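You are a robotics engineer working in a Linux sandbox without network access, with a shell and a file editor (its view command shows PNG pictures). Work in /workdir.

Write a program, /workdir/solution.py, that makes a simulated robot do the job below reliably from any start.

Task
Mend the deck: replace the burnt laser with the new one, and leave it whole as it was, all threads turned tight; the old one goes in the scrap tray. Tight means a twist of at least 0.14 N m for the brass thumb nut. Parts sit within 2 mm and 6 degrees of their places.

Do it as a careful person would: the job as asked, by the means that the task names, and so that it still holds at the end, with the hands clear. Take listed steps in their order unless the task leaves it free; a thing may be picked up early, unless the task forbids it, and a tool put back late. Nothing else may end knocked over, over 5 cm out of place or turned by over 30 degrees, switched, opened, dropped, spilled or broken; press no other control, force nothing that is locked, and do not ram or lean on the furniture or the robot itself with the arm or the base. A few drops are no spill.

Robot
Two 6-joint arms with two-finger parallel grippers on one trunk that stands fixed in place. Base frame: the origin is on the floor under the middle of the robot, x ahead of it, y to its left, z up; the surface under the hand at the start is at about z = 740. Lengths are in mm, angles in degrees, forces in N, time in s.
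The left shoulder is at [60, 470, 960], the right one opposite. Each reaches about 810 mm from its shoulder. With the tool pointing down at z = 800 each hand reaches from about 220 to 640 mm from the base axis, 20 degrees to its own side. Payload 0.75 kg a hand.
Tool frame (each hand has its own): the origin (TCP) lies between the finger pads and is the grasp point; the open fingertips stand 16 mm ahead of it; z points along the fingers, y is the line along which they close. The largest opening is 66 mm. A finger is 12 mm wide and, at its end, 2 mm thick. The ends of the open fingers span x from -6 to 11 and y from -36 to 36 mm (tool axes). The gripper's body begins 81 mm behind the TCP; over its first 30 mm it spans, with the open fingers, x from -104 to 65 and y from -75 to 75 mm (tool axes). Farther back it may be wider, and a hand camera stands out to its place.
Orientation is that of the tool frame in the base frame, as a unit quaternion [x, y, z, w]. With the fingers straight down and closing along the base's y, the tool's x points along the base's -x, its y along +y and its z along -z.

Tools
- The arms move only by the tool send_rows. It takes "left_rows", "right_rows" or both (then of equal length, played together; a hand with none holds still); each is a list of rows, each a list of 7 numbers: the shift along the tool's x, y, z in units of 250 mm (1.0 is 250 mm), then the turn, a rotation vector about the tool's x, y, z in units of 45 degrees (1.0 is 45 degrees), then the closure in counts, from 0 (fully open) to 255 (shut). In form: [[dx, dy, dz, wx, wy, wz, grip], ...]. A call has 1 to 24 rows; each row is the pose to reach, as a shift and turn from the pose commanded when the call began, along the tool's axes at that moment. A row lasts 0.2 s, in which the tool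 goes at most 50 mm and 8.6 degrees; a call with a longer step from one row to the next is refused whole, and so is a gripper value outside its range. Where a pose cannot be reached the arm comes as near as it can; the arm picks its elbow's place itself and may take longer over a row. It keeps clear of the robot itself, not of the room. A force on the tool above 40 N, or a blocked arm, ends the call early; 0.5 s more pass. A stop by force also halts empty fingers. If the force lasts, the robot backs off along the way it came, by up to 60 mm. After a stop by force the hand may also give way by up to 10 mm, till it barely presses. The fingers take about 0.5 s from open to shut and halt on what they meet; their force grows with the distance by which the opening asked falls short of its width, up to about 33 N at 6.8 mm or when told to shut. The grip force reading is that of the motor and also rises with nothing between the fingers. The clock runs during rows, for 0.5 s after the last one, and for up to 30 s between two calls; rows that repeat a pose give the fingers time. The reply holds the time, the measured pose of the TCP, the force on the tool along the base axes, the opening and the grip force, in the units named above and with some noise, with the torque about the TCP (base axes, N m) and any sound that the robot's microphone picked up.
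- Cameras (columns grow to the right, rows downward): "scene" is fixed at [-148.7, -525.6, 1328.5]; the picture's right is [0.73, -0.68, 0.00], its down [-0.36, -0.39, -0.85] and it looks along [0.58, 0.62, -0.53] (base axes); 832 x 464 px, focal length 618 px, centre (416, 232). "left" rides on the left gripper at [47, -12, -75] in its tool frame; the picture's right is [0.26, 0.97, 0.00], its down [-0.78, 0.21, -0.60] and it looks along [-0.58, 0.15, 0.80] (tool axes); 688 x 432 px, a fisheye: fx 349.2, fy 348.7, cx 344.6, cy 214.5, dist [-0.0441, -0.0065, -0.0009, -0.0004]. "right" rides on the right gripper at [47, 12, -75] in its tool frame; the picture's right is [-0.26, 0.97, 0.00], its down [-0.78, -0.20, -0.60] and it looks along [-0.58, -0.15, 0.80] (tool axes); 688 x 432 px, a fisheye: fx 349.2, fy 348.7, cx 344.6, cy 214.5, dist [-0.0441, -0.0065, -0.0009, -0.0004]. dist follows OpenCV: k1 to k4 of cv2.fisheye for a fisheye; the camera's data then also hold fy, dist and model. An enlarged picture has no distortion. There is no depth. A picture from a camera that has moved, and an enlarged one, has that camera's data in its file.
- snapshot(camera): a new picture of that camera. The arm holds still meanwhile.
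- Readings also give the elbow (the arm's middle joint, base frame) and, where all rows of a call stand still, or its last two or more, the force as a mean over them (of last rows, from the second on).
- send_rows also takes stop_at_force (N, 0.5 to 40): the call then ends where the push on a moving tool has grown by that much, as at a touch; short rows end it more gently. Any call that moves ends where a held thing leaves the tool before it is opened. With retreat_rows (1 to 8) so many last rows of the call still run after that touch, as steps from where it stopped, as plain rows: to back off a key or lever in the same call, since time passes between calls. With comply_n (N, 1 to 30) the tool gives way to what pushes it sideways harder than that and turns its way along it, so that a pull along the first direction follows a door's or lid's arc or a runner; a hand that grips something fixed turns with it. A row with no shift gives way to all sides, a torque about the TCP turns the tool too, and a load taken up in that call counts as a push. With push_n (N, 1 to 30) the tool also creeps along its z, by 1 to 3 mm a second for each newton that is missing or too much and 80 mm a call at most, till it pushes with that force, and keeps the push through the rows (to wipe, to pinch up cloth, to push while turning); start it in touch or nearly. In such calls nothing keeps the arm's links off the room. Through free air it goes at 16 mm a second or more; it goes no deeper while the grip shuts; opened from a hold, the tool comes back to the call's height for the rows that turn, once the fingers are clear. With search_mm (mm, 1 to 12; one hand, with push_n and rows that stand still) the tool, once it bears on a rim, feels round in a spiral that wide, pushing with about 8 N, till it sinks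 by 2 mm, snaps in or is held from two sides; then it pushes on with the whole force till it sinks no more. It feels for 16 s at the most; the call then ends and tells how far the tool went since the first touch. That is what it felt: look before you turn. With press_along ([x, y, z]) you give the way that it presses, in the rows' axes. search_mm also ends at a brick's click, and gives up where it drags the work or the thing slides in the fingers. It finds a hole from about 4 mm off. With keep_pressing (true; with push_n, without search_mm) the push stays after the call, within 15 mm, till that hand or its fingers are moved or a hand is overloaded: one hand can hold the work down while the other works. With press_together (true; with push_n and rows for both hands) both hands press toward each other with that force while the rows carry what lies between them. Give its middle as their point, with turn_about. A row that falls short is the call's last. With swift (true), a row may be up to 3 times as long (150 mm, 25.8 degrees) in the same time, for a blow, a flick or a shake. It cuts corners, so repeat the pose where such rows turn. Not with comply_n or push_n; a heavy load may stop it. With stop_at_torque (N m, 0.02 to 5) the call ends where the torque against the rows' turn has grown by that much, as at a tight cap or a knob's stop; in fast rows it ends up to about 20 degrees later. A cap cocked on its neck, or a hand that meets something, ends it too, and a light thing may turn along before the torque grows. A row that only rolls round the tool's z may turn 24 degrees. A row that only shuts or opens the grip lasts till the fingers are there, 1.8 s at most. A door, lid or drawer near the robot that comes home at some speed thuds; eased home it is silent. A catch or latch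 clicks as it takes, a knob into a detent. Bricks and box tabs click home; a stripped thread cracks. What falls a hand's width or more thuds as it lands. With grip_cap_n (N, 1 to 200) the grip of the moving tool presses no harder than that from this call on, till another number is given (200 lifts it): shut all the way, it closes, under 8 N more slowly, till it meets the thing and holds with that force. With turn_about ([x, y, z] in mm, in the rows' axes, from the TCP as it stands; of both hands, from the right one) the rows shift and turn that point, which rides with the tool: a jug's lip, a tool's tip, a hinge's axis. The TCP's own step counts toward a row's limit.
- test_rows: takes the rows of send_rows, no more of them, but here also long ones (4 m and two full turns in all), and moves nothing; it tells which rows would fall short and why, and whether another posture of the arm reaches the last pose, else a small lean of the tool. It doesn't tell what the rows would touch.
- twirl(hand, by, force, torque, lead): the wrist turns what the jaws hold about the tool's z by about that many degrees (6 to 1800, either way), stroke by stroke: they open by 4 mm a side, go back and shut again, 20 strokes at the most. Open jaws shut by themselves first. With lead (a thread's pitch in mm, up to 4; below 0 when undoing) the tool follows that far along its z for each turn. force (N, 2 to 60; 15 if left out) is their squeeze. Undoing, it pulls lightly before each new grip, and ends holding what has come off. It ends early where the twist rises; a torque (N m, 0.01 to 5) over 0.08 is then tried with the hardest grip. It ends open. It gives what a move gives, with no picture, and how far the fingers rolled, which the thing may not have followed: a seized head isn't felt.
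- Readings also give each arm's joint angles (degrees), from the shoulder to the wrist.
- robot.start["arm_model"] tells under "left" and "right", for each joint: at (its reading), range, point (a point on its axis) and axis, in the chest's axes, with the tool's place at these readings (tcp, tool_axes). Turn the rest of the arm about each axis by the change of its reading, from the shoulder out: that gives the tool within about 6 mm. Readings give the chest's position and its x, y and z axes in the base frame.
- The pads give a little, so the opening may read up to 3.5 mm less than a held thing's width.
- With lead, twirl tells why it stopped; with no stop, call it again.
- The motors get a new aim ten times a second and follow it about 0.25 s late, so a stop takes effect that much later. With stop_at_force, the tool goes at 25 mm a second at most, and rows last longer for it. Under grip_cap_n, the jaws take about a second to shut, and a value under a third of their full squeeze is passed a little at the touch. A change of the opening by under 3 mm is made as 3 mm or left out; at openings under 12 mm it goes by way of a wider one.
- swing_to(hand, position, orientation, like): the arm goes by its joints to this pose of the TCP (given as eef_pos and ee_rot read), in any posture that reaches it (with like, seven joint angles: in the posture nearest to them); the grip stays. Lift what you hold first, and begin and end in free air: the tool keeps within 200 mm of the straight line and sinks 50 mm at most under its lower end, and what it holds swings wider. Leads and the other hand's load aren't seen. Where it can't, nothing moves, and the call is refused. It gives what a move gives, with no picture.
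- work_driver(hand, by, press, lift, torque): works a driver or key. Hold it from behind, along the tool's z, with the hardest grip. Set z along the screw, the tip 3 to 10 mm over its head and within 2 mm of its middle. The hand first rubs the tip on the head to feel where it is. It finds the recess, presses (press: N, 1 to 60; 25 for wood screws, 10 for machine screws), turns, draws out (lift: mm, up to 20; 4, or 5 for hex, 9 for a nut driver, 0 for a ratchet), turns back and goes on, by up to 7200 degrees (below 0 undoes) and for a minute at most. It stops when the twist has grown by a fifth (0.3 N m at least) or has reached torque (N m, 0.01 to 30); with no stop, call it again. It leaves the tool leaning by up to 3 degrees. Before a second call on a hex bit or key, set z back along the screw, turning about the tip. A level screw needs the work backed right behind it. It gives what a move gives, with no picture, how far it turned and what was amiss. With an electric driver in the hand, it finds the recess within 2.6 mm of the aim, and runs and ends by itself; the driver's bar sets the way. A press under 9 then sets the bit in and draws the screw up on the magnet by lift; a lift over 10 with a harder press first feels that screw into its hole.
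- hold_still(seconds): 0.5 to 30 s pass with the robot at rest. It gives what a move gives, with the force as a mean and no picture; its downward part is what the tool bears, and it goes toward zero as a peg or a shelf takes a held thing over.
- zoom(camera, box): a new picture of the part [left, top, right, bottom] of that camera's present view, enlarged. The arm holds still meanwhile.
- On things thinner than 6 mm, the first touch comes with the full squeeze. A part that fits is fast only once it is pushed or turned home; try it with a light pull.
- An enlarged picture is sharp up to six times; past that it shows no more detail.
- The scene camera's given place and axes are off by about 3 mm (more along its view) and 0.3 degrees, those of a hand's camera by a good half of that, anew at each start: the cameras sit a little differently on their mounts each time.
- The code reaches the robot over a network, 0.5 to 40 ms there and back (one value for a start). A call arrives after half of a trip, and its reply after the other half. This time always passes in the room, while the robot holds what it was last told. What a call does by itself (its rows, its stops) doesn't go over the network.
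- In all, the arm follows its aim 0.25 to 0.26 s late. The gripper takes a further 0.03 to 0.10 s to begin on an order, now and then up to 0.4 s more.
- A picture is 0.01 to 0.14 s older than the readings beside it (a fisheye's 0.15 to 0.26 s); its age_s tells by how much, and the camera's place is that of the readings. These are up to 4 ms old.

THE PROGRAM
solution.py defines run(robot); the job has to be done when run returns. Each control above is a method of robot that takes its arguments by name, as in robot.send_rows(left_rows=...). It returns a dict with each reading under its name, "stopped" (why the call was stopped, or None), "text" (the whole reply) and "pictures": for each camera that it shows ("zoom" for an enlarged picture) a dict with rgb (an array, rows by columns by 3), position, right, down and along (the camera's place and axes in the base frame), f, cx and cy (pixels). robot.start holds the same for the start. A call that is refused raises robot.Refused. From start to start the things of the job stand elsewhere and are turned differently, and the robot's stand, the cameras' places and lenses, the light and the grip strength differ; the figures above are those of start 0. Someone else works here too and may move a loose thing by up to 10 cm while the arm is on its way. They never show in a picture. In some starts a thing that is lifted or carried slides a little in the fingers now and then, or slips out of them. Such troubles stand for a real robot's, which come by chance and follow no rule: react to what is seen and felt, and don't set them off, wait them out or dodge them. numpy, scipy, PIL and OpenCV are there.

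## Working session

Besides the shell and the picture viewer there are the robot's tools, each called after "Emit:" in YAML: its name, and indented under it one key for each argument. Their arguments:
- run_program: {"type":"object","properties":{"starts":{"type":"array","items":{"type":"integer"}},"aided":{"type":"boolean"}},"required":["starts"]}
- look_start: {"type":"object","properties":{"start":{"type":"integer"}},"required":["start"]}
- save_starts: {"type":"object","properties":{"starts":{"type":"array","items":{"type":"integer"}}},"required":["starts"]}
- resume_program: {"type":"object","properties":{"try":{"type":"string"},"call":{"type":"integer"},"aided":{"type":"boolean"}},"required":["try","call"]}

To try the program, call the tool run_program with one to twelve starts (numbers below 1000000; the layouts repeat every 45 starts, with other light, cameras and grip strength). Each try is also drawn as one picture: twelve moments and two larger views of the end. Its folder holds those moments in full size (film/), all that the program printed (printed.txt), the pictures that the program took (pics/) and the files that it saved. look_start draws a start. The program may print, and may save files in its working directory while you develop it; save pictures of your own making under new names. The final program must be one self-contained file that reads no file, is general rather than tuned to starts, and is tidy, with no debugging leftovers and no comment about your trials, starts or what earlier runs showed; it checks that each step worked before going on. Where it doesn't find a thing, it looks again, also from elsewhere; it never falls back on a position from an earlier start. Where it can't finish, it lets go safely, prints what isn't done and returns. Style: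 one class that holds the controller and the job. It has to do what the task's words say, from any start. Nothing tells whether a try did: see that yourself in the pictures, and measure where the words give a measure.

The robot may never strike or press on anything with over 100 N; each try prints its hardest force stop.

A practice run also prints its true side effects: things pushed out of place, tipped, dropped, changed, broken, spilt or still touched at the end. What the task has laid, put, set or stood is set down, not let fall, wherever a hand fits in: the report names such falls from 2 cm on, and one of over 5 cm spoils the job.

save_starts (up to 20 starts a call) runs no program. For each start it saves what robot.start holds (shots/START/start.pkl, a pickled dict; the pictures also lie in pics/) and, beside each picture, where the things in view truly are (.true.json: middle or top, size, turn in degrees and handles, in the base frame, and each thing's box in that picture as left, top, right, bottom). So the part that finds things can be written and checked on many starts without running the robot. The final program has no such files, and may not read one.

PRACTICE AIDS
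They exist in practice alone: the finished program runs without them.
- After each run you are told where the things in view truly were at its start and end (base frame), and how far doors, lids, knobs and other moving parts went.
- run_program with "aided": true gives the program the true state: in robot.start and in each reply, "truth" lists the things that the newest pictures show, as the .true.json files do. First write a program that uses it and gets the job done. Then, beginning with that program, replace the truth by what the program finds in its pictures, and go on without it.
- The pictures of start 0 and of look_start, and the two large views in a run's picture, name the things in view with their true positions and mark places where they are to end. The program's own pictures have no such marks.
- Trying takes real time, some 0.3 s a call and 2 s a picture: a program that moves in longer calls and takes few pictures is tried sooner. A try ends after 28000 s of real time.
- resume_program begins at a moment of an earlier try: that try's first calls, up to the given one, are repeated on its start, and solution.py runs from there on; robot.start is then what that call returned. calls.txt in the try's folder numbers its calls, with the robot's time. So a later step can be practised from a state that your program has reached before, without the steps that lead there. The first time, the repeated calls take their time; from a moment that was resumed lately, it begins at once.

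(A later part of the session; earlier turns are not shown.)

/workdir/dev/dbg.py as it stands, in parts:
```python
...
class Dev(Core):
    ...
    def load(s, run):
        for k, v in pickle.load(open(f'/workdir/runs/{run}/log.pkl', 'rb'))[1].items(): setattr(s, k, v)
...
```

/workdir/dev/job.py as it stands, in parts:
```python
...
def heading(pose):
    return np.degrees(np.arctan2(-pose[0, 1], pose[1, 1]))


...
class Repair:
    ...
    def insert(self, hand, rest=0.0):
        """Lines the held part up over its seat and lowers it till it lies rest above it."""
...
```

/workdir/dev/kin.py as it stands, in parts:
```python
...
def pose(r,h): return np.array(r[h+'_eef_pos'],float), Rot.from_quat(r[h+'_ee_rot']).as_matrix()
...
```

```bash
cd /workdir && sed -n 830,1250p dev/job.py; cat dev/wrap.py; cat fin.sh mk.sh ev.sh m.sh; cat dev/lab2.py dev/ed.py
```

```text
        self.settle(hand, goal, 1.1, 1.5, 1.3, tries=6)
        if norm(self.miss(hand, goal)[:3]) > 3.5:
            raise RuntimeError(f"the fingers did not get round the {thing.name}")

    def clasp(self, hand, thing, press=None):
        self.jaws(hand, 0, press)
        self.trace("clasp", thing.name, self.width(hand))
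        if not -4 < self.width(hand) - 2 * thing.half[0] < 1.5:
            raise RuntimeError(f"the fingers missed the {thing.name}")

    def lift(self, hand, thing):
        """Lifts the part that the fingers have closed on and sees how it sits in them."""
        self.hold[hand] = inv(self.tool(hand)) @ self.place(thing)
        self.held[hand], thing.seated = thing, False
        self.glide(hand, raised(self.tool(hand), thing.entry + 7), 4)
        self.see(hand, thing)

    def pick(self, thing, wanted):
        if self.place(thing) is None:
            self.find(thing)
        hand, grasp = self.choose_grasp(thing, wanted)
        self.straddle(hand, thing, grasp)
        self.clasp(hand, thing)
        self.lift(hand, thing)
        return hand

    def let_go(self, hand, thing):
        """Opens the fingers and draws them up off a part."""
        thing.pose, self.held[hand] = self.place(thing), None
        self.jaws(hand, 2 * thing.half[0] + 8)
        self.glide(hand, raised(self.tool(hand), 22), 6)

    def put(self, hand, goal):
        """Sets the held part down with the tool at goal."""
        thing = self.held[hand]
        self.glide(hand, raised(goal, 10), 15)
        self.glide(hand, raised(goal, -2.5), 4)
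        self.trace("put", thing.name, self.miss(hand, goal))
        if self.miss(hand, goal)[2] < -5:
            raise RuntimeError(f"something lies under the {thing.name}")
        self.let_go(hand, thing)
        self.sight(hand, thing, 8)

    def room(self, ignored=()):
        """For each cell of the mat, how far it is from all that lies there."""
        free = self.bare.copy()
        for hull in self.hulls([thing for thing in self.things if not any(thing is other for other in ignored)], 4):
            cover(free, hull, 0)
        cover(free, apply(self.deck, corners(np.add(DECK_HALF, 5), 0)), 0)
        return cv2.distanceTransform(np.pad(free[1:-1, 1:-1], 1), cv2.DIST_L2, 5) * CELL

    def set_aside(self, hand, taker):
        """Lays the held part on a free spot of the mat from which the taker can pick it up."""
        thing, other = self.held[hand], HANDS[1 - HANDS.index(hand)]
        self.rise(hand)
        self.overview(hand)
        room, here = self.room([thing]), flat(self.place(thing))
        radius = np.maximum(self.radius(hand, CELLS), self.radius(taker, CELLS))
        cost = .04 * norm(CELLS - here[:3, 3], axis=2) + .2 * np.maximum(radius - 550, 0)
        if taker == hand:
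            cost += .12 * np.maximum(620 - self.radius(other, CELLS), 0)
        usable = (self.radius(hand, CELLS) < REACH - 5) & (radius < REACH + 60) & (CELLS[..., 0] < self.leaflet - 80)
        choices = []
        for angle in range(-150, 181, 30):
            rotation = yaw(angle) @ here[:3, :3]
            gap = cv2.erode(room, footprint(thing, rotation))
            merit = np.where(usable & (gap > 4), np.minimum(gap, 20) - cost - .04 * abs(angle), -np.inf)
            spot = frame(CELLS.reshape(-1, 3)[merit.argmax()], rotation)
            if self.feasible(hand, spot @ inv(self.hold[hand])):
                choices.append((merit.max() - self.leaned(taker, spot @ self.grasp(thing))[1], spot))
        merit, spot = max(choices, key=lambda choice: choice[0], default=(-np.inf, None))
        if merit == -np.inf:
            raise RuntimeError(f"there is no room for the {thing.name}")
        self.trace("spot", thing.name, spot[:2, 3], heading(spot), merit)
        self.travel(hand, spot @ inv(self.hold[hand]))
        self.put(hand, spot @ inv(self.hold[hand]))

    def held_square(self, hand):
        thing = self.held[hand]
        error = self.grasp(thing) @ self.hold[hand]
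        return norm(error[:3, 3]) < 6 and norm(rotvec(error[:3, :3])[:2 if thing.round else 3]) < 7

    def fetch(self, thing, wanted):
        """Gets a part squarely into the wanted hand, by way of the mat where need be."""
        for _ in range(4):
            hand = self.holder(thing) or self.pick(thing, wanted)
            if hand == wanted and (thing is self.burnt or self.held_square(hand)):
                return
            self.set_aside(hand, wanted)
        raise RuntimeError(f"the {thing.name} does not sit squarely in the fingers")

    def height(self, thing, pose=None):
        """How far a part is above its seat."""
        return (inv(self.seat(thing)) @ (self.place(thing) if pose is None else pose))[2, 3]

    def insert(self, hand, rest=0.0):
        """Lines the held part up over its seat and lowers it till it lies rest above it."""
        thing = self.held[hand]
        spin = heading(self.grasp(thing) @ self.hold[hand]) if thing.round else 0

        def goal(height):
            return raised(self.seat(thing), height) @ frame(rotation=yaw(spin)) @ inv(self.hold[hand])

        self.travel(hand, goal(0), CARRY + 5)
        self.see(hand, thing)
        self.see_deck(hand)
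        self.glide(hand, goal(thing.entry + 6), 6, ease=True)
        lever = self.radius(hand, self.seat(thing)[:3, 3])
        for attempt in range(5):
            self.see_deck(hand)
            if attempt < 2 and self.see(hand, thing) is None:
                raise RuntimeError(f"the {thing.name} is not to be seen in the fingers")
            # The last few millimetres are left to the shoulder alone, which does not jerk.
            hover = self.forward(hand, self.inverse(hand, goal(thing.entry - 1)) - np.eye(6)[1] * np.degrees(4.5 / lever))
            point = self.hold[hand][:3, 3]
            if norm(self.miss(hand, hover, point)[:2]) < .5:
                break
            self.settle(hand, hover, .45, 1.3, .9, point)
        self.trace("hover", self.miss(hand, hover, point))
        for depth in (1, 3):
            wanted = self.joints(hand) + np.eye(6)[1] * np.degrees((self.height(thing) - thing.entry + depth) / lever)
            self.send(hand, [self.lead(hand, wanted, np.eye(6)[1], .5)] * 2)
        self.trace("arc", self.miss(hand, goal(0), point))
        self.glide(hand, goal(rest - 1.5), 2)
        self.rest()
        self.trace("down", thing.name, self.miss(hand, goal(rest), point))
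        if self.height(thing) > (rest + thing.entry) / 2 + .5:
            raise RuntimeError(f"the {thing.name} did not enter its seat")

    def snap_home(self, hand):
        for force in (19, 24, 29):
            self.rows(hand, np.zeros((7, 6)), None, push_n=force)
            self.trace("push", force, self.height(self.clip), self.state["text"][-60:])
            if "snap" in self.state["text"]:
                return

    def check_seated(self, hand, thing):
        self.see_deck(hand)
        pose = self.see(hand, thing)
        if pose is not None:
            error = inv(self.seat(thing)) @ pose
            if norm(error[:2, 3]) < 1.8 and error[2, 3] < 2.5 and norm(rotvec(error[:3, :3])) < 5:
                return
        thing.pose, thing.seated = pose, False
        raise RuntimeError(f"the {thing.name} does not sit in its place")

    # ---- the nuts

    @staticmethod
    def standing(thing):
        """How far a nut on its stud stands over its seat."""
        return max(THREAD - thing.turned, 0) / 450

    def centre_on(self, hand, thing, along=1.0):
        """Centres the open fingers on a nut on its stud; the deck may have slid meanwhile."""
        height = self.standing(thing)
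        guess = raised(self.seat(thing), height)
        pose = self.see(hand, thing, 6, guess=guess)
        if pose is None:
            raise RuntimeError(f"the {thing.name} is not between the fingers")
        ray = pose[:3, 3] + [0, 0, thing.top] - (self.tool(hand) @ self.mount[hand])[:3, 3]
        shift = (pose - guess)[:3, 3]
        self.deck = frame(shift - shift[2] * ray / ray[2]) @ self.deck
        angle = heading(inv(self.deck) @ self.tool(hand))
        goal = self.seat(thing) @ frame((0, 0, thing.grip[2] + height + 1), yaw(angle) @ DOWN) @ frame((-along, 0, 0))
        self.settle(hand, goal, 1.2, 1.8, 1.8)

    def wind_back(self, hand, thing, angle):
        """Opens the fingers and rolls the wrist to this angle for a new grip on a nut."""
        self.jaws(hand, 2 * thing.half[0] + 14)
        self.roll(hand, angle)
        self.centre_on(hand, thing)

    def unscrew(self, thing):
        """Undoes a nut and lifts it off. Near the thread's end it is tried with a lift before each new grip."""
        hand = self.nearest(self.seat(thing))
        self.straddle(hand, thing, raised(self.grasp(thing), self.standing(thing) + 1))
        for _ in range(12):
            self.wind_back(hand, thing, ROLL)
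            self.clasp(hand, thing, 0 if thing.turned < 400 else None)
            start = self.aimed(hand)[5]
            self.roll(hand, -ROLL if thing.turned > 200 else -100)
            thing.turned -= (start - self.aimed(hand)[5]) * (self.width(hand) > 18)
            if thing.turned < 70:
                thing.turned, low = 0.0, self.tool(hand)
                hold = inv(low) @ raised(self.seat(thing), self.standing(thing))
                self.glide(hand, raised(low, 15), 4)
                self.see_deck(hand)
                self.trace("nut height", self.height(thing, self.tool(hand) @ hold))
                if self.height(thing, self.tool(hand) @ hold) > 11:
                    self.held[hand], self.hold[hand], thing.seated = thing, hold, False
                    self.see(hand, thing)
                    return
                self.glide(hand, low, 4)
                self.see_deck(hand)
        raise RuntimeError(f"the {thing.name} does not come off")

    def screw_down(self, hand, thing):
        """Runs a nut that sits on its stud down until the twist rises."""
        for _ in range(11):
            self.clasp(hand, thing, .3 if thing.turned < 800 else None)
            start = self.joints(hand)[5]
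            self.roll(hand, ROLL, 23.9 if thing.turned < 1300 else 14.1, stop_at_torque=.08)
            thing.turned += (self.joints(hand)[5] - start) * (self.width(hand) > 18)
            self.trace("stroke", thing.turned, self.width(hand), self.twist(hand), self.tool(hand)[2, 3] - MAT, bool(self.state["stopped"]))
            if self.state["stopped"] and thing.turned > 1500:
                return
            self.wind_back(hand, thing, -ROLL)
        raise RuntimeError(f"the {thing.name} does not take its thread")

    def twist(self, hand):
        return -self.reading(hand)[:3, 2] @ self.state[hand + "_torque"]

    def inch(self, hand):
        """Turns the wrist a little further and gives the twist against it."""
        self.roll(hand, self.aimed(hand)[5] + 2.5)
        return self.twist(hand)

    def tighten(self, hand, thing):
        """Turns a seated nut on by small steps while the twist is measured, with no load on the fingertips."""
        self.jaws(hand, 2 * thing.half[0] + 14)
        self.roll(hand, self.inverse(hand, self.seat(thing) @ self.grasp(thing))[5] - 30)
        self.see_deck(hand)
        self.centre_on(hand, thing, 2)
        friction = np.clip(np.mean([self.inch(hand) for _ in range(4)]), .01, .05)
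        self.clasp(hand, thing)
        twists, reached = [0, 0], 0
        while len(twists) < 30 and reached < TWIST:
            twists.append(self.inch(hand) - friction)
            reached = max(reached, np.mean(twists[-3:]) * (self.width(hand) > 18))
        self.trace("tighten", friction, reached, np.array(twists[2:]), self.width(hand), self.state[hand + "_ft_force"][2])
        self.rows(hand, [], self.aim[hand], 2 * thing.half[0] + 8)
        self.glide(hand, raised(self.tool(hand), 22), 6)
        if reached < TIGHT:
            raise RuntimeError(f"the {thing.name} is not tight yet")

    # ---- the job

    def survey(self):
        self.find_deck()
        for hand in HANDS:
            self.travel(hand, frame((230, 200 * SIDE[hand], 0), DOWN), 210)
            self.calibrate(hand)
            pose = self.vantage(hand, self.deck, 170)
            self.travel(hand, pose, 170)
            self.calibrate(hand)
            self.see_deck(hand)
            self.travel(hand, next(pose for h, pose in self.lookouts() if h == hand), 200)
            self.calibrate(hand)
            view = self.overview(hand)
            for thing in (self.tray, self.new):
                if thing.pose is None:
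                    thing.pose = self.scan(view, thing)
                    view = without(view, self.hulls([thing], 3))
        self.leaflet = CELLS[cv2.erode(self.bare, np.ones((5, 5))) > 0][:, 0].max() + 20
        self.home = self.deck
        self.trace("leaflet", self.leaflet - self.deck[0, 3])
        for thing in (self.tray, self.new):
            if thing.pose is None:
                self.find(thing)

    def shortfall(self, shift):
        """How far from its shoulder the hardest seat lies once the deck is shifted."""
        seats = np.array([self.seat(thing)[:3, 3] + shift for thing in (*self.nuts, self.bridge, self.burnt)])
        return np.min([self.radius(hand, seats) for hand in HANDS], 0).max()

    def drag(self, target):
        """Slides the deck on the mat by its bridge."""
        def strain(hand, pose):
            return self.radius(hand, pose[:3, 3])

        hand = min(HANDS, key=lambda hand: max(strain(hand, self.deck), strain(hand, target)))
        farthest = max(self.deck, target, key=partial(strain, hand)) @ frame(self.bridge.seat)
        pose = self.leaned(hand, farthest @ frame((0, 12 * SIDE[hand], 0)) @ self.grasp(self.bridge), EASY)[0]
        if pose is None:
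            raise RuntimeError("the deck is out of reach")
        self.straddle(hand, self.bridge, inv(farthest) @ pose)
        self.clasp(hand, self.bridge)
        held = inv(self.tool(hand)) @ self.deck
        try:
            self.glide(hand, target @ inv(held), 4, ease=True)
            self.jaws(hand, 2 * self.bridge.half[0] + 10)
        finally:
            self.relocate(self.tool(hand) @ held)
        self.rise(hand)
        self.see_deck(hand)

    def draw_near(self):
        """Slides the deck towards the robot where the arms would work too near their full reach."""
        free = self.bare.copy()
        cover(free, apply(self.deck, corners(np.add(DECK_HALF, 14), 0)), 1)
        for hull in self.hulls([self.new, self.tray], 2):
            cover(free, hull, 0)
        outline = apply(self.deck, corners(np.add(DECK_HALF, 3), 0))

        def clear(shift):
            swept = np.zeros_like(free)
            cover(swept, np.vstack([outline, outline + shift]), 1)
            return (swept > free).sum() < 6

        if self.shortfall(0) > 568:
            shifts = sorted(grid(130, 5).reshape(-1, 3), key=lambda shift: max(self.shortfall(shift), 550) + .1 * norm(shift))
            shift = next(filter(clear, shifts), np.zeros(3))
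            self.trace("shift", shift, self.shortfall(0), self.shortfall(shift))
            if self.shortfall(shift) < self.shortfall(0) - 8:
                self.drag(frame(shift) @ self.deck)
        if self.shortfall(0) > 590:
            raise RuntimeError("the deck is out of reach")

    def put_back(self):
        for tolerance in (12, 20):
            if norm((self.home - self.deck)[:3, 3]) > tolerance or abs(heading(inv(self.home) @ self.deck)) > 6:
                self.drag(self.home)
        if norm((self.home - self.deck)[:3, 3]) > 25:
            raise RuntimeError("the deck is not back in its place")

    def take_off(self, thing):
        hand = self.nearest(self.seat(thing))
        if thing.seated and thing.round:
            self.unscrew(thing)
        elif thing.seated or self.place(thing) is None:
            self.pick(thing, hand)
        if self.holder(thing) is not None:
            self.set_aside(self.holder(thing), hand)

    def scrap(self):
        thing = self.burnt
        if self.tray.pose is None:
            self.find(self.tray)
        wanted = self.nearest(self.tray.pose)
        self.fetch(thing, wanted)

        def goal():
            spot = frame(raised(flat(self.tray.pose), 4)[:3, 3], yaw(self.inverse(wanted, self.tray.pose)[0] - thing.side))
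            pose = self.leaned(wanted, spot @ inv(self.hold[wanted]))[0]
            if pose is None:
                raise RuntimeError("the scrap tray is out of reach")
            return pose

        self.travel(wanted, goal())
        self.sight(wanted, self.tray, 20)
        self.put(wanted, goal())
        if np.any(np.abs(apply(inv(self.tray.pose), thing.pose[:3, 3])[:2]) > np.subtract(self.tray.half, 15)):
            raise RuntimeError("the burnt laser is not in the scrap tray")

    def install(self, thing):
        hand = self.nearest(self.seat(thing))
        if not thing.seated:
            self.fetch(thing, hand)
            self.insert(hand)
            if thing is self.clip:
                self.snap_home(hand)
            self.let_go(hand, thing)
            thing.seated = True
        self.check_seated(hand, thing)

    def fasten(self, thing):
        hand = self.nearest(self.seat(thing))
        if thing.seated:
            self.straddle(hand, thing, raised(self.grasp(thing), self.standing(thing) + 1))
        else:
            self.fetch(thing, hand)
            self.insert(hand, 5)
            self.held[hand], thing.seated, thing.turned = None, True, 0.0
        self.screw_down(hand, thing)
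        self.tighten(hand, thing)

    def recover(self):
        """Frees the hands from the work after a step has gone wrong."""
        for hand in HANDS:
            if hand not in self.parked:
                if self.held[hand] is None and self.grip[hand] > 250:
                    self.jaws(hand, self.width(hand) + 10)
                self.rise(hand)
        if self.lost_deck:
            self.find_deck()

    def attempt(self, step, tries=6):
        for count in range(tries):
            try:
                if count:
                    self.recover()
                step()
                return True
            except (RuntimeError, self.robot.Refused) as trouble:
                print(f"{self.state['time']:.0f} s: {trouble}")
        return False

    def empty_hands(self):
        for hand in HANDS:
            if self.held[hand] is not None:
                self.set_aside(hand, hand)

    def withdraw(self):
        for hand in HANDS:
            self.park(hand)

    def steps(self):
        covers = [*self.nuts, self.bridge, self.clip]
        return [("find the deck and the parts", self.survey), ("draw the deck within reach", self.draw_near),
                *[(f"take off the {thing.name}", partial(self.take_off, thing)) for thing in covers],
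                ("put the burnt laser in the scrap tray", self.scrap),
                *[(f"fit the {thing.name}", partial(self.install, thing)) for thing in (self.new, self.clip, self.bridge)],
                *[(f"fasten the {thing.name}", partial(self.fasten, thing)) for thing in self.nuts],
                ("push the deck back", self.put_back)]

    def work(self):
        steps = self.steps()
        while steps and self.attempt(steps[0][1]):
            steps.pop(0)
        self.attempt(self.empty_hands, 3)
        self.attempt(self.withdraw, 3)
        print("Not done: " + "; ".join(name for name, _ in steps) if steps else "The deck is mended.")


def run(robot):
    Repair(robot).work()


import pickle, traceback, copy
np.set_printoptions(precision=2, suppress=True, linewidth=250)
class Spy:
    def __init__(s, robot, first=0):
        s.r = robot; s.n = first; s.start = robot.start; s.Refused = robot.Refused; s.last = None; s.log = open('trace.txt', 'w'); s.calls = []; s.owner = None; s.watch = False
    def __getattr__(s, name):
        def f(**k):
            out = getattr(s.r, name)(**k); s.n += 1; s.last = out
            extra = [l for l in out['text'].split('\n') if l.startswith(('heard', 'stopped', 'row ')) or 'short' in l]
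            s.calls.append(dict({k2: out[k2] for k2 in out if k2 not in ('pictures', 'text', 'truth')}, n=s.n, name=name, args=k, extra=extra))
            if s.watch and name == 'send_rows':
                t = s.r.snapshot(camera='scene')['truth']
                print('   #%d' % s.n, [(x['name'][:10], x['centre'], x['yaw']) for x in t if 'centre' in x and s.watch in x['name']], *[(out[h + '_eef_pos'], out[h + '_ft_force'], out[h + '_gripper_width']) for h in HANDS if h + '_rows' in k], file=s.log, flush=True)
            if extra: print('   #%d' % s.n, name, extra, file=s.log, flush=True)
            return out
        return f
class Dev(Repair):
    views = []; marks = {}
    def trace(s, *a):
        print('%6.1f #%d' % (s.state['time'], s.robot.n), *[np.round(v, 2) if isinstance(v, (np.ndarray, float, np.floating)) else v for v in a], file=s.robot.log, flush=True)
    def zoom(s, hand, points=None, margin=10):
        v = Repair.zoom(s, hand, points, margin)
        s.views.append(dict({k: v[k] for k in v if k not in ('smooth', 'rgb', 'hidden', 'whole')}, n=s.robot.n, hand=hand, tool=s.tool(hand), mount=s.mount[hand].copy(), read=s.reading(hand), t=s.state['time'], width=s.width(hand), truth=s.robot.last.get('truth'), deck=s.deck,
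                            places={t.name: s.place(t) for t in s.things}, held=getattr(s.held[hand], 'name', None), mask=np.packbits(v['hidden'])))
        return v
    def learn(s, hand, seen):
        Repair.learn(s, hand, seen)
        t = [t for t in s.robot.last.get('truth') or [] if 'drive deck' in t['name'] and 'centre' in t]
        s.trace('    est', s.deck[:2, 3], heading(s.deck), 'true', t and (t[0]['centre'][:2], t[0]['yaw'] + 90), s.offset[hand])
    def rows(s, hand, steps, aim, opening=None, **o):
        n = len(s.robot.calls); before = s.aim[hand]
        try: Repair.rows(s, hand, steps, aim, opening, **o)
        finally:
            if len(s.robot.calls) > n: s.robot.calls[n].update(hand=hand, aim=aim, before=before, q=s.joints(hand), play=s.slack[hand].copy(), held=getattr(s.held[hand], 'name', None), who=[f.name for f in traceback.extract_stack()[-5:-1]])
    def snap(s):
        return copy.deepcopy({k: v for k, v in s.__dict__.items() if k not in ('robot', 'state')})
    def attempt(s, step, tries=6):
        name = getattr(step, '__name__', None) or step.func.__name__ + ' ' + step.args[0].name
        s.marks[name] = (s.robot.n, s.snap()); s.trace('=====', name)
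        return Repair.attempt(s, step, tries)
    def recover(s):
        t = s.robot.r.snapshot(camera='scene').get('truth') or []
        s.trace('!!!!! recover', [(x['name'], x['centre'], x['yaw'], x.get('tilt')) for x in t if 'centre' in x and x['name'].split()[-1] in ('nut', 'laser', 'clip', 'bridge', 'chassis')]); s.robot.n += 1; s.marks['recover %d' % s.robot.n] = (s.robot.n, s.snap()); Repair.recover(s)
    def steps(s):
        steps = Repair.steps(s)
        return steps[FIRST:LAST]
def run(robot):
    d = Dev(Spy(robot))
    if RESUME:
        d.robot.n, state = pickle.load(open(f'/workdir/runs/{RESUME[0]}/log.pkl', 'rb'))[1][RESUME[1]]
        d.__dict__.update(state)
        if 'left' not in robot.start.get('pictures', {}): d.robot.start = dict(robot.start, pictures=pickle.load(open('/workdir/shots/0/start.pkl', 'rb'))['pictures'])
    d.robot.watch = globals().get('WATCH')
    try: globals().get('MAIN', Dev.work)(d)
    finally:
        pickle.dump((d.views, d.marks, d.snap()), open('log.pkl', 'wb')); pickle.dump(d.robot.calls, open('calls.pkl', 'wb'))
#!/bin/bash
cd /workdir; grep -v '^ *self\.trace(' dev/job.py > solution.py; python3 -c "import solution" && grep -c trace solution.py; wc -l solution.py
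#!/bin/bash
# mk.sh FIRST LAST [run mark]
cd /workdir; cat dev/job.py dev/wrap.py > solution.py
if [ -n "$3" ]; then R="('$3', '$4')"; else R=None; fi
echo "FIRST, LAST, RESUME = ${1:-0}, ${2:-99}, $R" >> solution.py
python3 -c "import solution"
#!/bin/bash
# ev.sh RUN : events of a run
for d in /workdir/runs/$1_start*; do echo "== $(basename $d)"; grep -h "recover\|left the tool\|thud\|crack\|tighten\|True" $d/trace.txt | sed "s/brass thumb //g; s/clamp //g; s/drive deck chassis/deck/g; s/laser clip/clip/g; s/\.0\b//g; s/; the commanded.*//; s/'//g" | cut -c1-${2:-330}; done
#!/bin/bash
cd /workdir; python3 dev/lab2.py "$@"
import sys,glob,pickle,os
import numpy as np, cv2
from PIL import Image, ImageDraw
sys.path.insert(0,'/workdir/dev')
import job as J
_c={}
def log(run):
    if run not in _c:
        views,marks,final=pickle.load(open(f'/workdir/runs/{run}/log.pkl','rb'))
        fs=sorted(glob.glob(f'/workdir/runs/{run}/pics/*_zoom.png'),key=lambda f:int(os.path.basename(f).split('_')[0]))
        fs=fs[len(fs)-len(views):]
        for v,f in zip(views,fs): v['file']=f
        _c[run]=({v['n']:v for v in views},marks,final)
    return _c[run]
def view(run,n,whole=False):
    v=log(run)[0][n]; rgb=np.array(Image.open(v['file']).convert('RGB'))
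    w=J.prepare(dict(v,rgb=rgb),v['pose']); w['whole']=w['hidden']
    if not whole: w['hidden']=np.unpackbits(v['mask'])[:rgb.shape[0]*rgb.shape[1]].reshape(rgb.shape[:2])
    return w
def draw(v,models=()):
    im=Image.fromarray(v['rgb']).copy(); d=ImageDraw.Draw(im)
    for m,pose,col in models:
        p=np.linalg.inv(v['pose'])@pose; m=J.shown(m,p)
        for x,y in J.project(v,J.apply(p,m[:,:3])): d.ellipse([x-1,y-1,x+1,y+1],fill=col)
    return im
def sheet(ims,cols=4,cell=380,labels=None,out='/workdir/pics/m.png'):
    h=int(cell*.85); W=Image.new('RGB',(cell*cols,h*((len(ims)+cols-1)//cols)))
    for k,i in enumerate(ims):
        s=min(cell/i.width,h/i.height); i=i.resize((int(i.width*s),int(i.height*s)),Image.LANCZOS)
        if labels: ImageDraw.Draw(i).text((3,3),str(labels[k]),fill=(255,255,0))
        W.paste(i,((k%cols)*cell,(k//cols)*h))
    W.save(out)
if __name__=='__main__':
    run,cols,cell=sys.argv[1],int(sys.argv[2]),int(sys.argv[3]); ims=[];ls=[]
    for n in sys.argv[4:]:
        r=run
        if ':' in n: r,n=n.split(':')
        ims.append(Image.open(log(r)[0][int(n)]['file']).convert('RGB')); ls.append(n)
    sheet(ims,cols,cell,ls)
class Ed:
    def __init__(s,f='/workdir/dev/job.py'): s.f=f; s.s=open(f).read()
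    def rep(s,a,b,n=1):
        assert s.s.count(a)==n,(a,s.s.count(a)); s.s=s.s.replace(a,b)
    def fn(s,name,new):
        """replace a whole function/method"""
        import re
        m=re.search(r'^( *)def %s\('%name,s.s,re.M); assert m,name
        ind=m[1]; e=re.search(r'\n\n+(?=%s\S)'%(' {0,%d}'%len(ind)),s.s[m.start():])
        end=m.start()+e.start() if e else len(s.s)
        if new is None: s.s=s.s[:m.start()]+s.s[m.start()+e.end():]
        else: s.s=s.s[:m.start()]+new.strip('\n')+s.s[end:]
    def before(s,name,new):
        import re
        m=re.search(r'^( *)def %s\('%name,s.s,re.M); assert m,name
        s.s=s.s[:m.start()]+new.strip('\n')+('\n\n' if m[1] else '\n\n\n')+s.s[m.start():]
    def save(s): open(s.f,'w').write(s.s)
```

```bash
cd /workdir && ./fin.sh && cp dev/job.py dev/job_v3.py
```

```text
0
1228 solution.py
```

Emit:
run_program:
  starts: [46,74,75,76]

```text
start 46: the program ran to its end; ended at 774 s after 611 calls; force stops 0; side effects: none; picture: runs/035_start46/film.png
truly, at the start (base frame, mm): new laser middle [425.0, -249.0, 756.0], turned -167.0 degrees; clamp bridge middle [465.0, -40.0, 798.0], turned -90.0 degrees; laser clip middle [465.0, -76.0, 782.0], turned -90.0 degrees; brass thumb nut middle [465.0, 30.0, 808.0], turned -90.0 degrees; brass thumb nut middle [465.0, -110.0, 808.0], turned -90.0 degrees; burnt laser middle [465.0, -66.0, 776.0], turned -90.0 degrees; scrap tray top [480.0, 175.0, 752.0], turned -90.0 degrees; scrap tray middle [480.0, 175.0, 759.0], turned -90.0 degrees; blue job tray middle [425.0, -40.0, 767.0], turned -90.0 degrees; drive deck chassis middle [465.0, -40.0, 779.0], turned -90.0 degrees; leaflet middle [680.0, -40.0, 873.0], turned -90.0 degrees
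truly, at the end (base frame, mm): new laser middle [466.0, -71.0, 776.0], turned -90.0 degrees; clamp bridge middle [466.0, -44.0, 798.0], turned -90.0 degrees; laser clip middle [466.0, -81.0, 782.0], turned -90.0 degrees; brass thumb nut middle [466.0, 25.0, 808.0], turned -6.0 degrees; brass thumb nut middle [466.0, -115.0, 808.0], turned -18.0 degrees; burnt laser middle [480.0, 175.0, 760.0], turned 145.0 degrees; scrap tray top [480.0, 175.0, 752.0], turned -90.0 degrees; scrap tray middle [480.0, 175.0, 759.0], turned -90.0 degrees; white parts box inner wall middle [372.0, -750.0, 741.0], turned to 0.0 degrees (shut 90.0, open 0.0); drive deck chassis middle [466.0, -45.0, 779.0], turned -90.0 degrees; blue job tray middle [425.0, -40.0, 767.0], turned -90.0 degrees; white parts box wall top middle [372.0, -775.0, 741.0], turned to -0.0 degrees (shut 90.0, open 0.0)
truly, parts that move: white parts box inner wall turns from 90 (shut) to 0 (open) degrees: 0 at the start, 0 to 0 on the way, 0 at the end; white parts box wall top turns from 90 (shut) to 0 (open) degrees: -0 at the start, -0 to -0 on the way, -0 at the end
The deck is mended.

start 74: the program ran to its end; ended at 747 s after 591 calls; force stops 0; side effects: none; picture: runs/035_start74/film.png
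truly, at the start (base frame, mm): new laser middle [417.0, -248.0, 756.0], turned 176.0 degrees; clamp bridge middle [365.0, 10.0, 798.0], turned -90.0 degrees; laser clip middle [365.0, -26.0, 782.0], turned -90.0 degrees; brass thumb nut middle [365.0, 80.0, 808.0], turned -90.0 degrees; brass thumb nut middle [365.0, -60.0, 808.0], turned -90.0 degrees; burnt laser middle [365.0, -16.0, 776.0], turned -90.0 degrees; scrap tray top [380.0, 225.0, 752.0], turned -90.0 degrees; drive deck chassis middle [365.0, 10.0, 779.0], turned -90.0 degrees; blue job tray middle [325.0, 10.0, 767.0], turned -90.0 degrees; leaflet middle [583.0, -44.0, 873.0], turned -89.0 degrees; scrap tray middle [380.0, 225.0, 759.0], turned -90.0 degrees
truly, at the end (base frame, mm): new laser middle [356.0, -13.0, 776.0], turned -90.0 degrees; clamp bridge middle [357.0, 13.0, 798.0], turned -91.0 degrees; laser clip middle [356.0, -23.0, 782.0], turned -90.0 degrees; brass thumb nut middle [357.0, 83.0, 808.0], turned -16.0 degrees; brass thumb nut middle [355.0, -57.0, 808.0], turned -15.0 degrees; burnt laser middle [382.0, 226.0, 760.0], turned 143.0 degrees; scrap tray top [380.0, 225.0, 752.0], turned -90.0 degrees; scrap tray middle [380.0, 225.0, 759.0], turned -90.0 degrees; white parts box inner wall middle [272.0, -700.0, 741.0], turned to 0.0 degrees (shut 90.0, open 0.0); white parts box wall top middle [272.0, -725.0, 741.0], turned to -0.0 degrees (shut 90.0, open 0.0); white parts box left front ear middle [381.0, -749.0, 741.0], turned to -0.0 degrees (shut 90.0, open 0.0); white parts box front wall middle [272.0, -751.0, 741.0], turned to -0.0 degrees (shut 90.0, open 0.0)
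truly, parts that move: white parts box inner wall turns from 90 (shut) to 0 (open) degrees: 0 at the start, 0 to 0 on the way, 0 at the end; white parts box wall top turns from 90 (shut) to 0 (open) degrees: -0 at the start, -0 to -0 on the way, -0 at the end; white parts box left front ear turns from 90 (shut) to 0 (open) degrees: -0 at the start, -0 to -0 on the way, -0 at the end; white parts box front wall turns from 90 (shut) to 0 (open) degrees: -0 at the start, -0 to -0 on the way, -0 at the end
The deck is mended.

start 75: the program ran to its end; ended at 806 s after 635 calls; force stops 0; side effects: none; picture: runs/035_start75/film.png
truly, at the start (base frame, mm): new laser middle [339.0, -124.0, 756.0], turned 11.0 degrees; clamp bridge middle [415.0, 10.0, 798.0], turned -90.0 degrees; laser clip middle [415.0, -26.0, 782.0], turned -90.0 degrees; brass thumb nut middle [415.0, 80.0, 808.0], turned -90.0 degrees; brass thumb nut middle [415.0, -60.0, 808.0], turned -90.0 degrees; burnt laser middle [415.0, -16.0, 776.0], turned -90.0 degrees; scrap tray top [396.0, 167.0, 752.0], turned -177.0 degrees; scrap tray middle [396.0, 167.0, 759.0], turned -177.0 degrees; blue job tray middle [375.0, 10.0, 767.0], turned -90.0 degrees; drive deck chassis middle [415.0, 10.0, 779.0], turned -90.0 degrees; leaflet middle [630.0, 10.0, 873.0], turned -90.0 degrees
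truly, at the end (base frame, mm): new laser middle [412.0, -20.0, 776.0], turned -90.0 degrees; clamp bridge middle [412.0, 5.0, 798.0], turned -90.0 degrees; laser clip middle [412.0, -31.0, 782.0], turned -90.0 degrees; brass thumb nut middle [413.0, 75.0, 808.0], turned -6.0 degrees; brass thumb nut middle [412.0, -65.0, 808.0], turned -8.0 degrees; burnt laser middle [395.0, 166.0, 760.0], turned 138.0 degrees; scrap tray top [396.0, 167.0, 752.0], turned -177.0 degrees; scrap tray middle [396.0, 167.0, 759.0], turned -177.0 degrees; white parts box inner wall middle [322.0, -700.0, 741.0], turned to 0.0 degrees (shut 90.0, open 0.0); white parts box wall top middle [322.0, -725.0, 741.0], turned to -0.0 degrees (shut 90.0, open 0.0); white parts box front wall middle [322.0, -751.0, 741.0], turned to -0.0 degrees (shut 90.0, open 0.0); white parts box left front ear middle [431.0, -749.0, 741.0], turned to -0.0 degrees (shut 90.0, open 0.0); white parts box right front ear middle [213.0, -749.0, 741.0], turned to -0.0 degrees (shut 90.0, open 0.0)
truly, parts that move: white parts box inner wall turns from 90 (shut) to 0 (open) degrees: 0 at the start, 0 to 0 on the way, 0 at the end; white parts box wall top turns from 90 (shut) to 0 (open) degrees: -0 at the start, -0 to -0 on the way, -0 at the end; white parts box front wall turns from 90 (shut) to 0 (open) degrees: -0 at the start, -0 to -0 on the way, -0 at the end; white parts box left front ear turns from 90 (shut) to 0 (open) degrees: -0 at the start, -0 to -0 on the way, -0 at the end; white parts box right front ear turns from 90 (shut) to 0 (open) degrees: -0 at the start, -0 to -0 on the way, -0 at the end
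354 s: the new laser is not where it was
The deck is mended.

start 76: the program ran to its end; ended at 809 s after 665 calls; force stops 0; side effects: none; picture: runs/035_start76/film.png
truly, at the start (base frame, mm): new laser middle [491.0, -347.0, 756.0], turned -85.0 degrees; clamp bridge middle [465.0, -90.0, 798.0], turned -90.0 degrees; laser clip middle [465.0, -126.0, 782.0], turned -90.0 degrees; brass thumb nut middle [465.0, -20.0, 808.0], turned -90.0 degrees; brass thumb nut middle [465.0, -160.0, 808.0], turned -90.0 degrees; burnt laser middle [465.0, -116.0, 776.0], turned -90.0 degrees; scrap tray top [482.0, 70.0, 752.0], turned -7.0 degrees; scrap tray middle [482.0, 70.0, 759.0], turned -7.0 degrees; drive deck chassis middle [465.0, -90.0, 779.0], turned -90.0 degrees; blue job tray middle [425.0, -90.0, 767.0], turned -90.0 degrees; leaflet middle [680.0, -90.0, 873.0], turned -90.0 degrees
truly, at the end (base frame, mm): new laser middle [463.0, -120.0, 776.0], turned -90.0 degrees; clamp bridge middle [464.0, -95.0, 798.0], turned -91.0 degrees; laser clip middle [463.0, -130.0, 782.0], turned -90.0 degrees; brass thumb nut middle [464.0, -24.0, 808.0], turned -23.0 degrees; brass thumb nut middle [463.0, -164.0, 808.0], turned -28.0 degrees; burnt laser middle [482.0, 70.0, 760.0], turned 136.0 degrees; scrap tray top [482.0, 70.0, 752.0], turned -7.0 degrees; drive deck chassis middle [464.0, -94.0, 779.0], turned -90.0 degrees; blue job tray middle [425.0, -90.0, 767.0], turned -90.0 degrees; scrap tray middle [482.0, 70.0, 759.0], turned -7.0 degrees
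418 s: the clip did not enter its seat
The deck is mended.
```

```bash
cd /workdir && grep -l "left the tool\|slipped" runs/*/trace.txt runs/*/printed.txt 2>/dev/null; for f in $(grep -l "left the tool" runs/*/trace.txt); do echo "== $f"; grep -B3 -A1 "left the tool" $f | cut -c1-420; done | head -70
```

```text
runs/024_start0/trace.txt
runs/026_start50/trace.txt
runs/030_start56/trace.txt
runs/034_start67/trace.txt
runs/034_start73/trace.txt
runs/016_start0/printed.txt
runs/024_start0/printed.txt
runs/026_start50/printed.txt
runs/030_start56/printed.txt
runs/034_start67/printed.txt
runs/034_start73/printed.txt
== runs/024_start0/trace.txt
 219.9 #134     est [360.92 -36.98] 0.19 true ([365.0, -40.0], 0.0) [-1.36  0.11  0.45  3.92  0.41  1.37]
 222.0 #137 spot left nut [315.  91.] 0.05 16.74
 223.0 #138 !!!!! recover
   #139 swing_to ['stopped (left hand): the held thing left the tool; the commanded pose is now the measured one']
 223.5 #139 !!!!! recover
--
 387.3 #291 settle 2 [ 0.   -0.    0.66 -0.06 -0.2  -0.08]
 389.1 #292 clasp new laser 30.8
 391.4 #295 see new laser 0.8 [ 0.78 -0.01  0.35] [-0.17 -0.3  -0.08]
   #296 send_rows ['stopped in row 5 (right hand): the held thing left the tool; the commanded pose is now the measured one']
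 393.6 #296 !!!!! recover
== runs/026_start50/trace.txt
 638.8 #524 settle 3 [-0.39  0.47 -0.49  0.47  0.59  0.02]
 639.9 #525 clasp left nut 20.9
 642.3 #528 see left nut 0.61 [-0.13 -0.29  0.55] [ 0.01 -0.08  0.  ]
   #529 send_rows ['stopped in row 5 (left hand): the held thing left the tool; the commanded pose is now the measured one']
 644.2 #529 !!!!! recover [('new laser', [409.0, -13.0, 776.0], -88.0, 0), ('clamp bridge', [408.0, 12.0, 798.0], -88.0, 0), ('laser clip', [409.0, -23.0, 782.0], -88.0, 0), ('brass thumb nut', [437.0, 140.0, 755.0], 74.0, 0), ('brass thumb nut', [410.0, -57.0, 808.0], 66.0, 0), ('burnt laser', [431.0, 227.0, 760.0], 148.0, 0), ('drive deck chassis', [408.0, 13.0, 779.0], -88.0, 0)]
== runs/030_start56/trace.txt
 658.9 #554 see left nut 0.62 [-0.88 -0.27 -0.79] [ 0.07  0.02 -0.  ]
 662.9 #558 settle 3 [ 0.15  0.39 -1.06  0.08 -0.05  0.32]
 664.0 #559 clasp left nut 20.6
   #560 send_rows ['stopped in row 4 (left hand): the held thing left the tool; the commanded pose is now the measured one']
 665.9 #560 !!!!! recover [('new laser', [363.0, -69.0, 776.0], -91.0, 0), ('clamp bridge', [364.0, -42.0, 798.0], -91.0, 0), ('laser clip', [363.0, -79.0, 782.0], -91.0, 0), ('brass thumb nut', [257.0, 123.0, 755.0], 13.0, 0), ('brass thumb nut', [363.0, -113.0, 808.0], -20.0, 0), ('burnt laser', [361.0, 107.0, 760.0], 128.0, 0), ('drive deck chassis', [364.0, -43.0, 779.0], -91.0, 0)]
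== runs/034_start67/trace.txt
 311.3 #229 clasp burnt laser 30.7
 313.6 #232 see burnt laser 0.79 [ 0.01 -0.05  0.08] [0.65 0.25 0.02]
 314.9 #233 !!!!! recover [('new laser', [514.0, -268.0, 756.0], -85.0, 0), ('clamp bridge', [457.0, -333.0, 756.0], -179.0, 0), ('laser clip', [353.0, -195.0, 754.0], -178.0, 0), ('brass thumb nut', [400.0, -265.0, 755.0], 16.0, 0), ('brass thumb nut', [455.0, -267.0, 755.0], 10.0, 0), ('burnt laser', [455.0, -175.0, 792.0], -89.0, 20), ('drive deck chassis', [455.0, -148.0, 779.0], -89.0, 0)]
   #235 swing_to ['stopped (right hand): the held thing left the tool; the commanded pose is now the measured one']
 315.5 #235 !!!!! recover [('new laser', [514.0, -268.0, 756.0], -85.0, 0), ('clamp bridge', [457.0, -333.0, 755.0], -179.0, 0), ('laser clip', [353.0, -195.0, 754.0], -178.0, 0), ('brass thumb nut', [400.0, -265.0, 754.0], 16.0, 0), ('brass thumb nut', [455.0, -267.0, 754.0], 10.0, 0), ('burnt laser', [454.0, -172.0, 786.0], -99.0, 39), ('drive deck chassis', [455.0, -148.0, 779.0], -89.0, 0)]
== runs/034_start73/trace.txt
 278.9 #206 clasp burnt laser 30.9
 281.2 #209 see burnt laser 0.82 [-0.36 -0.    0.16] [ 1.09 -0.39 -0.29]
 283.4 #212 spot burnt laser [252.  37.] -1.58 12.37
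   #213 send_rows ['stopped in row 6 (right hand): the held thing left the tool; the commanded pose is now the measured one']
 285.7 #213 !!!!! recover [('new laser', [424.0, -300.0, 760.0], -104.0, 10), ('clamp bridge', [302.0, -306.0, 756.0], -31.0, 0), ('laser clip', [237.0, -131.0, 755.0], -151.0, 0), ('brass thumb nut', [298.0, -211.0, 755.0], 24.0, 0), ('brass thumb nut', [356.0, -217.0, 755.0], 17.0, 0), ('burnt laser', [305.0, -35.0, 782.0], -84.0, 14), ('drive deck chassis', [362.0, -93.0, 779.0], -91.0, 0)]
```

```bash
cd /workdir && cat cl.py marks.py; ls runs | tail -30; du -sh runs; df -h . | tail -1
```

```text
import pickle,sys,numpy as np
np.set_printoptions(precision=2,suppress=True,linewidth=220,sign=' ',floatmode='fixed')
run,a,b=sys.argv[1],int(sys.argv[2]),int(sys.argv[3])
last={}
for c in pickle.load(open(f'runs/{run}/calls.pkl','rb')):
    if 'hand' not in c: continue
    h=c['hand']; p=last.get(h); last[h]=c
    if a<=c['n']<=b and p is not None and c['aim'] is not None and c['before'] is not None:
        print(c['n'],f"{c['time']:.1f}",c['who'][-2][:6],len(c['args'][h+'_rows']),'daim',c['aim']-c['before'],'dq',c['q']-p['q'],'q-aim',c['q']-c['aim'],c[h+'_gripper_width'],np.array(c[h+'_ft_force']))
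import pickle,sys
print({k:v[0] for k,v in pickle.load(open(f'/workdir/runs/{sys.argv[1]}/log.pkl','rb'))[1].items()})
027_start47
028_start47
029_start47
030_start54
030_start55
030_start56
030_start57
030_start59
030_start60
030_start61
030_start62
030_start63
030_start64
030_start65
030_start67
031_start61
032_start60
033_start54
034_start62
034_start67
034_start68
034_start69
034_start70
034_start71
034_start72
034_start73
035_start46
035_start74
035_start75
035_start76
4.6G	runs
/dev/vda        252G  6.4G   75G   8% /
```

View /workdir/runs/035_start75/film.png

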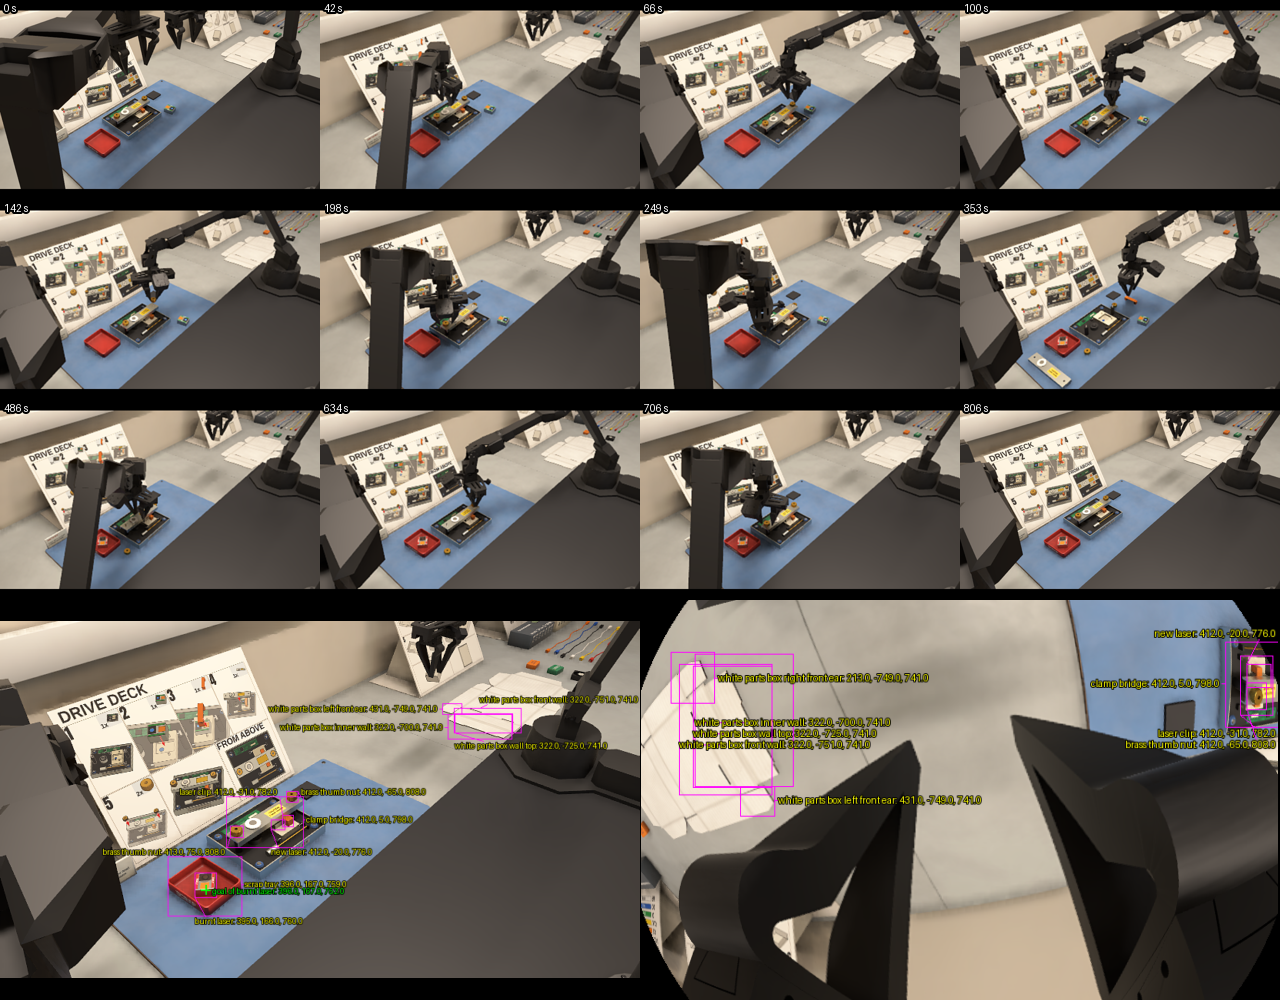

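```bash
cd /workdir && python3 marks.py 034_start68 && python3 - <<'E'
import pickle,numpy as np,sys
sys.path.insert(0,'dev'); import job as J
np.set_printoptions(precision=1,suppress=True)
m=pickle.load(open('runs/034_start68/log.pkl','rb'))[1]['install clip'][1]
print(m['deck'][:3,3], m['leaflet'], m['parked'])
for t in m['things']: print(t.name,t.seated,None if t.pose is None else (t.pose[:3,3],J.heading(t.pose)))
m=pickle.load(open('runs/034_start68/log.pkl','rb'))[1]['scrap'][1]
for t in m['things']: print(t.name,t.seated,None if t.pose is None else (t.pose[:3,3],J.heading(t.pose)))
E
```

```text
{'survey': 0, 'draw_near': 22, 'take_off right nut': 22, 'take_off left nut': 87, 'take_off bridge': 158, 'take_off clip': 181, 'scrap': 204, 'install new laser': 230, 'install clip': 298, 'install bridge': 337, 'fasten right nut': 375, 'fasten left nut': 476, 'put_back': 590, 'empty_hands': 606, 'withdraw': 606}
[356.7 -95.6 748. ] 491.0 {'left'}
right nut False (array([ 358.9, -215.3,  746.9]), np.float64(1.8616681780434459))
left nut False (array([ 301. , -215.1,  746.8]), np.float64(-2.3975589905684056))
bridge False (array([ 291.4, -348.9,  747.1]), np.float64(-88.88605540599261))
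clip False (array([ 332. , -261.1,  747.8]), np.float64(1.246321505564396))
burnt laser False (array([387.8,  71.5, 752. ]), np.float64(-140.36118449333514))
new laser True (array([ 357. , -121.7,  767.7]), np.float64(1.2889910124625663))
scrap tray False (array([387.8,  72.5, 747.7]), np.float64(9.295270200310355))
right nut False (array([ 358.9, -215.3,  746.9]), np.float64(1.8616681780434459))
left nut False (array([ 301. , -215.1,  746.8]), np.float64(-2.3975589905684056))
bridge False (array([ 291.4, -348.9,  747.1]), np.float64(-88.88605540599261))
clip False (array([ 332. , -261.1,  747.8]), np.float64(1.246321505564396))
burnt laser True None
new laser False (array([ 411.5, -321. ,  747.5]), np.float64(-147.1501982644291))
scrap tray False (array([391. ,  68.6, 748.7]), np.float64(9.840257049966418))
```

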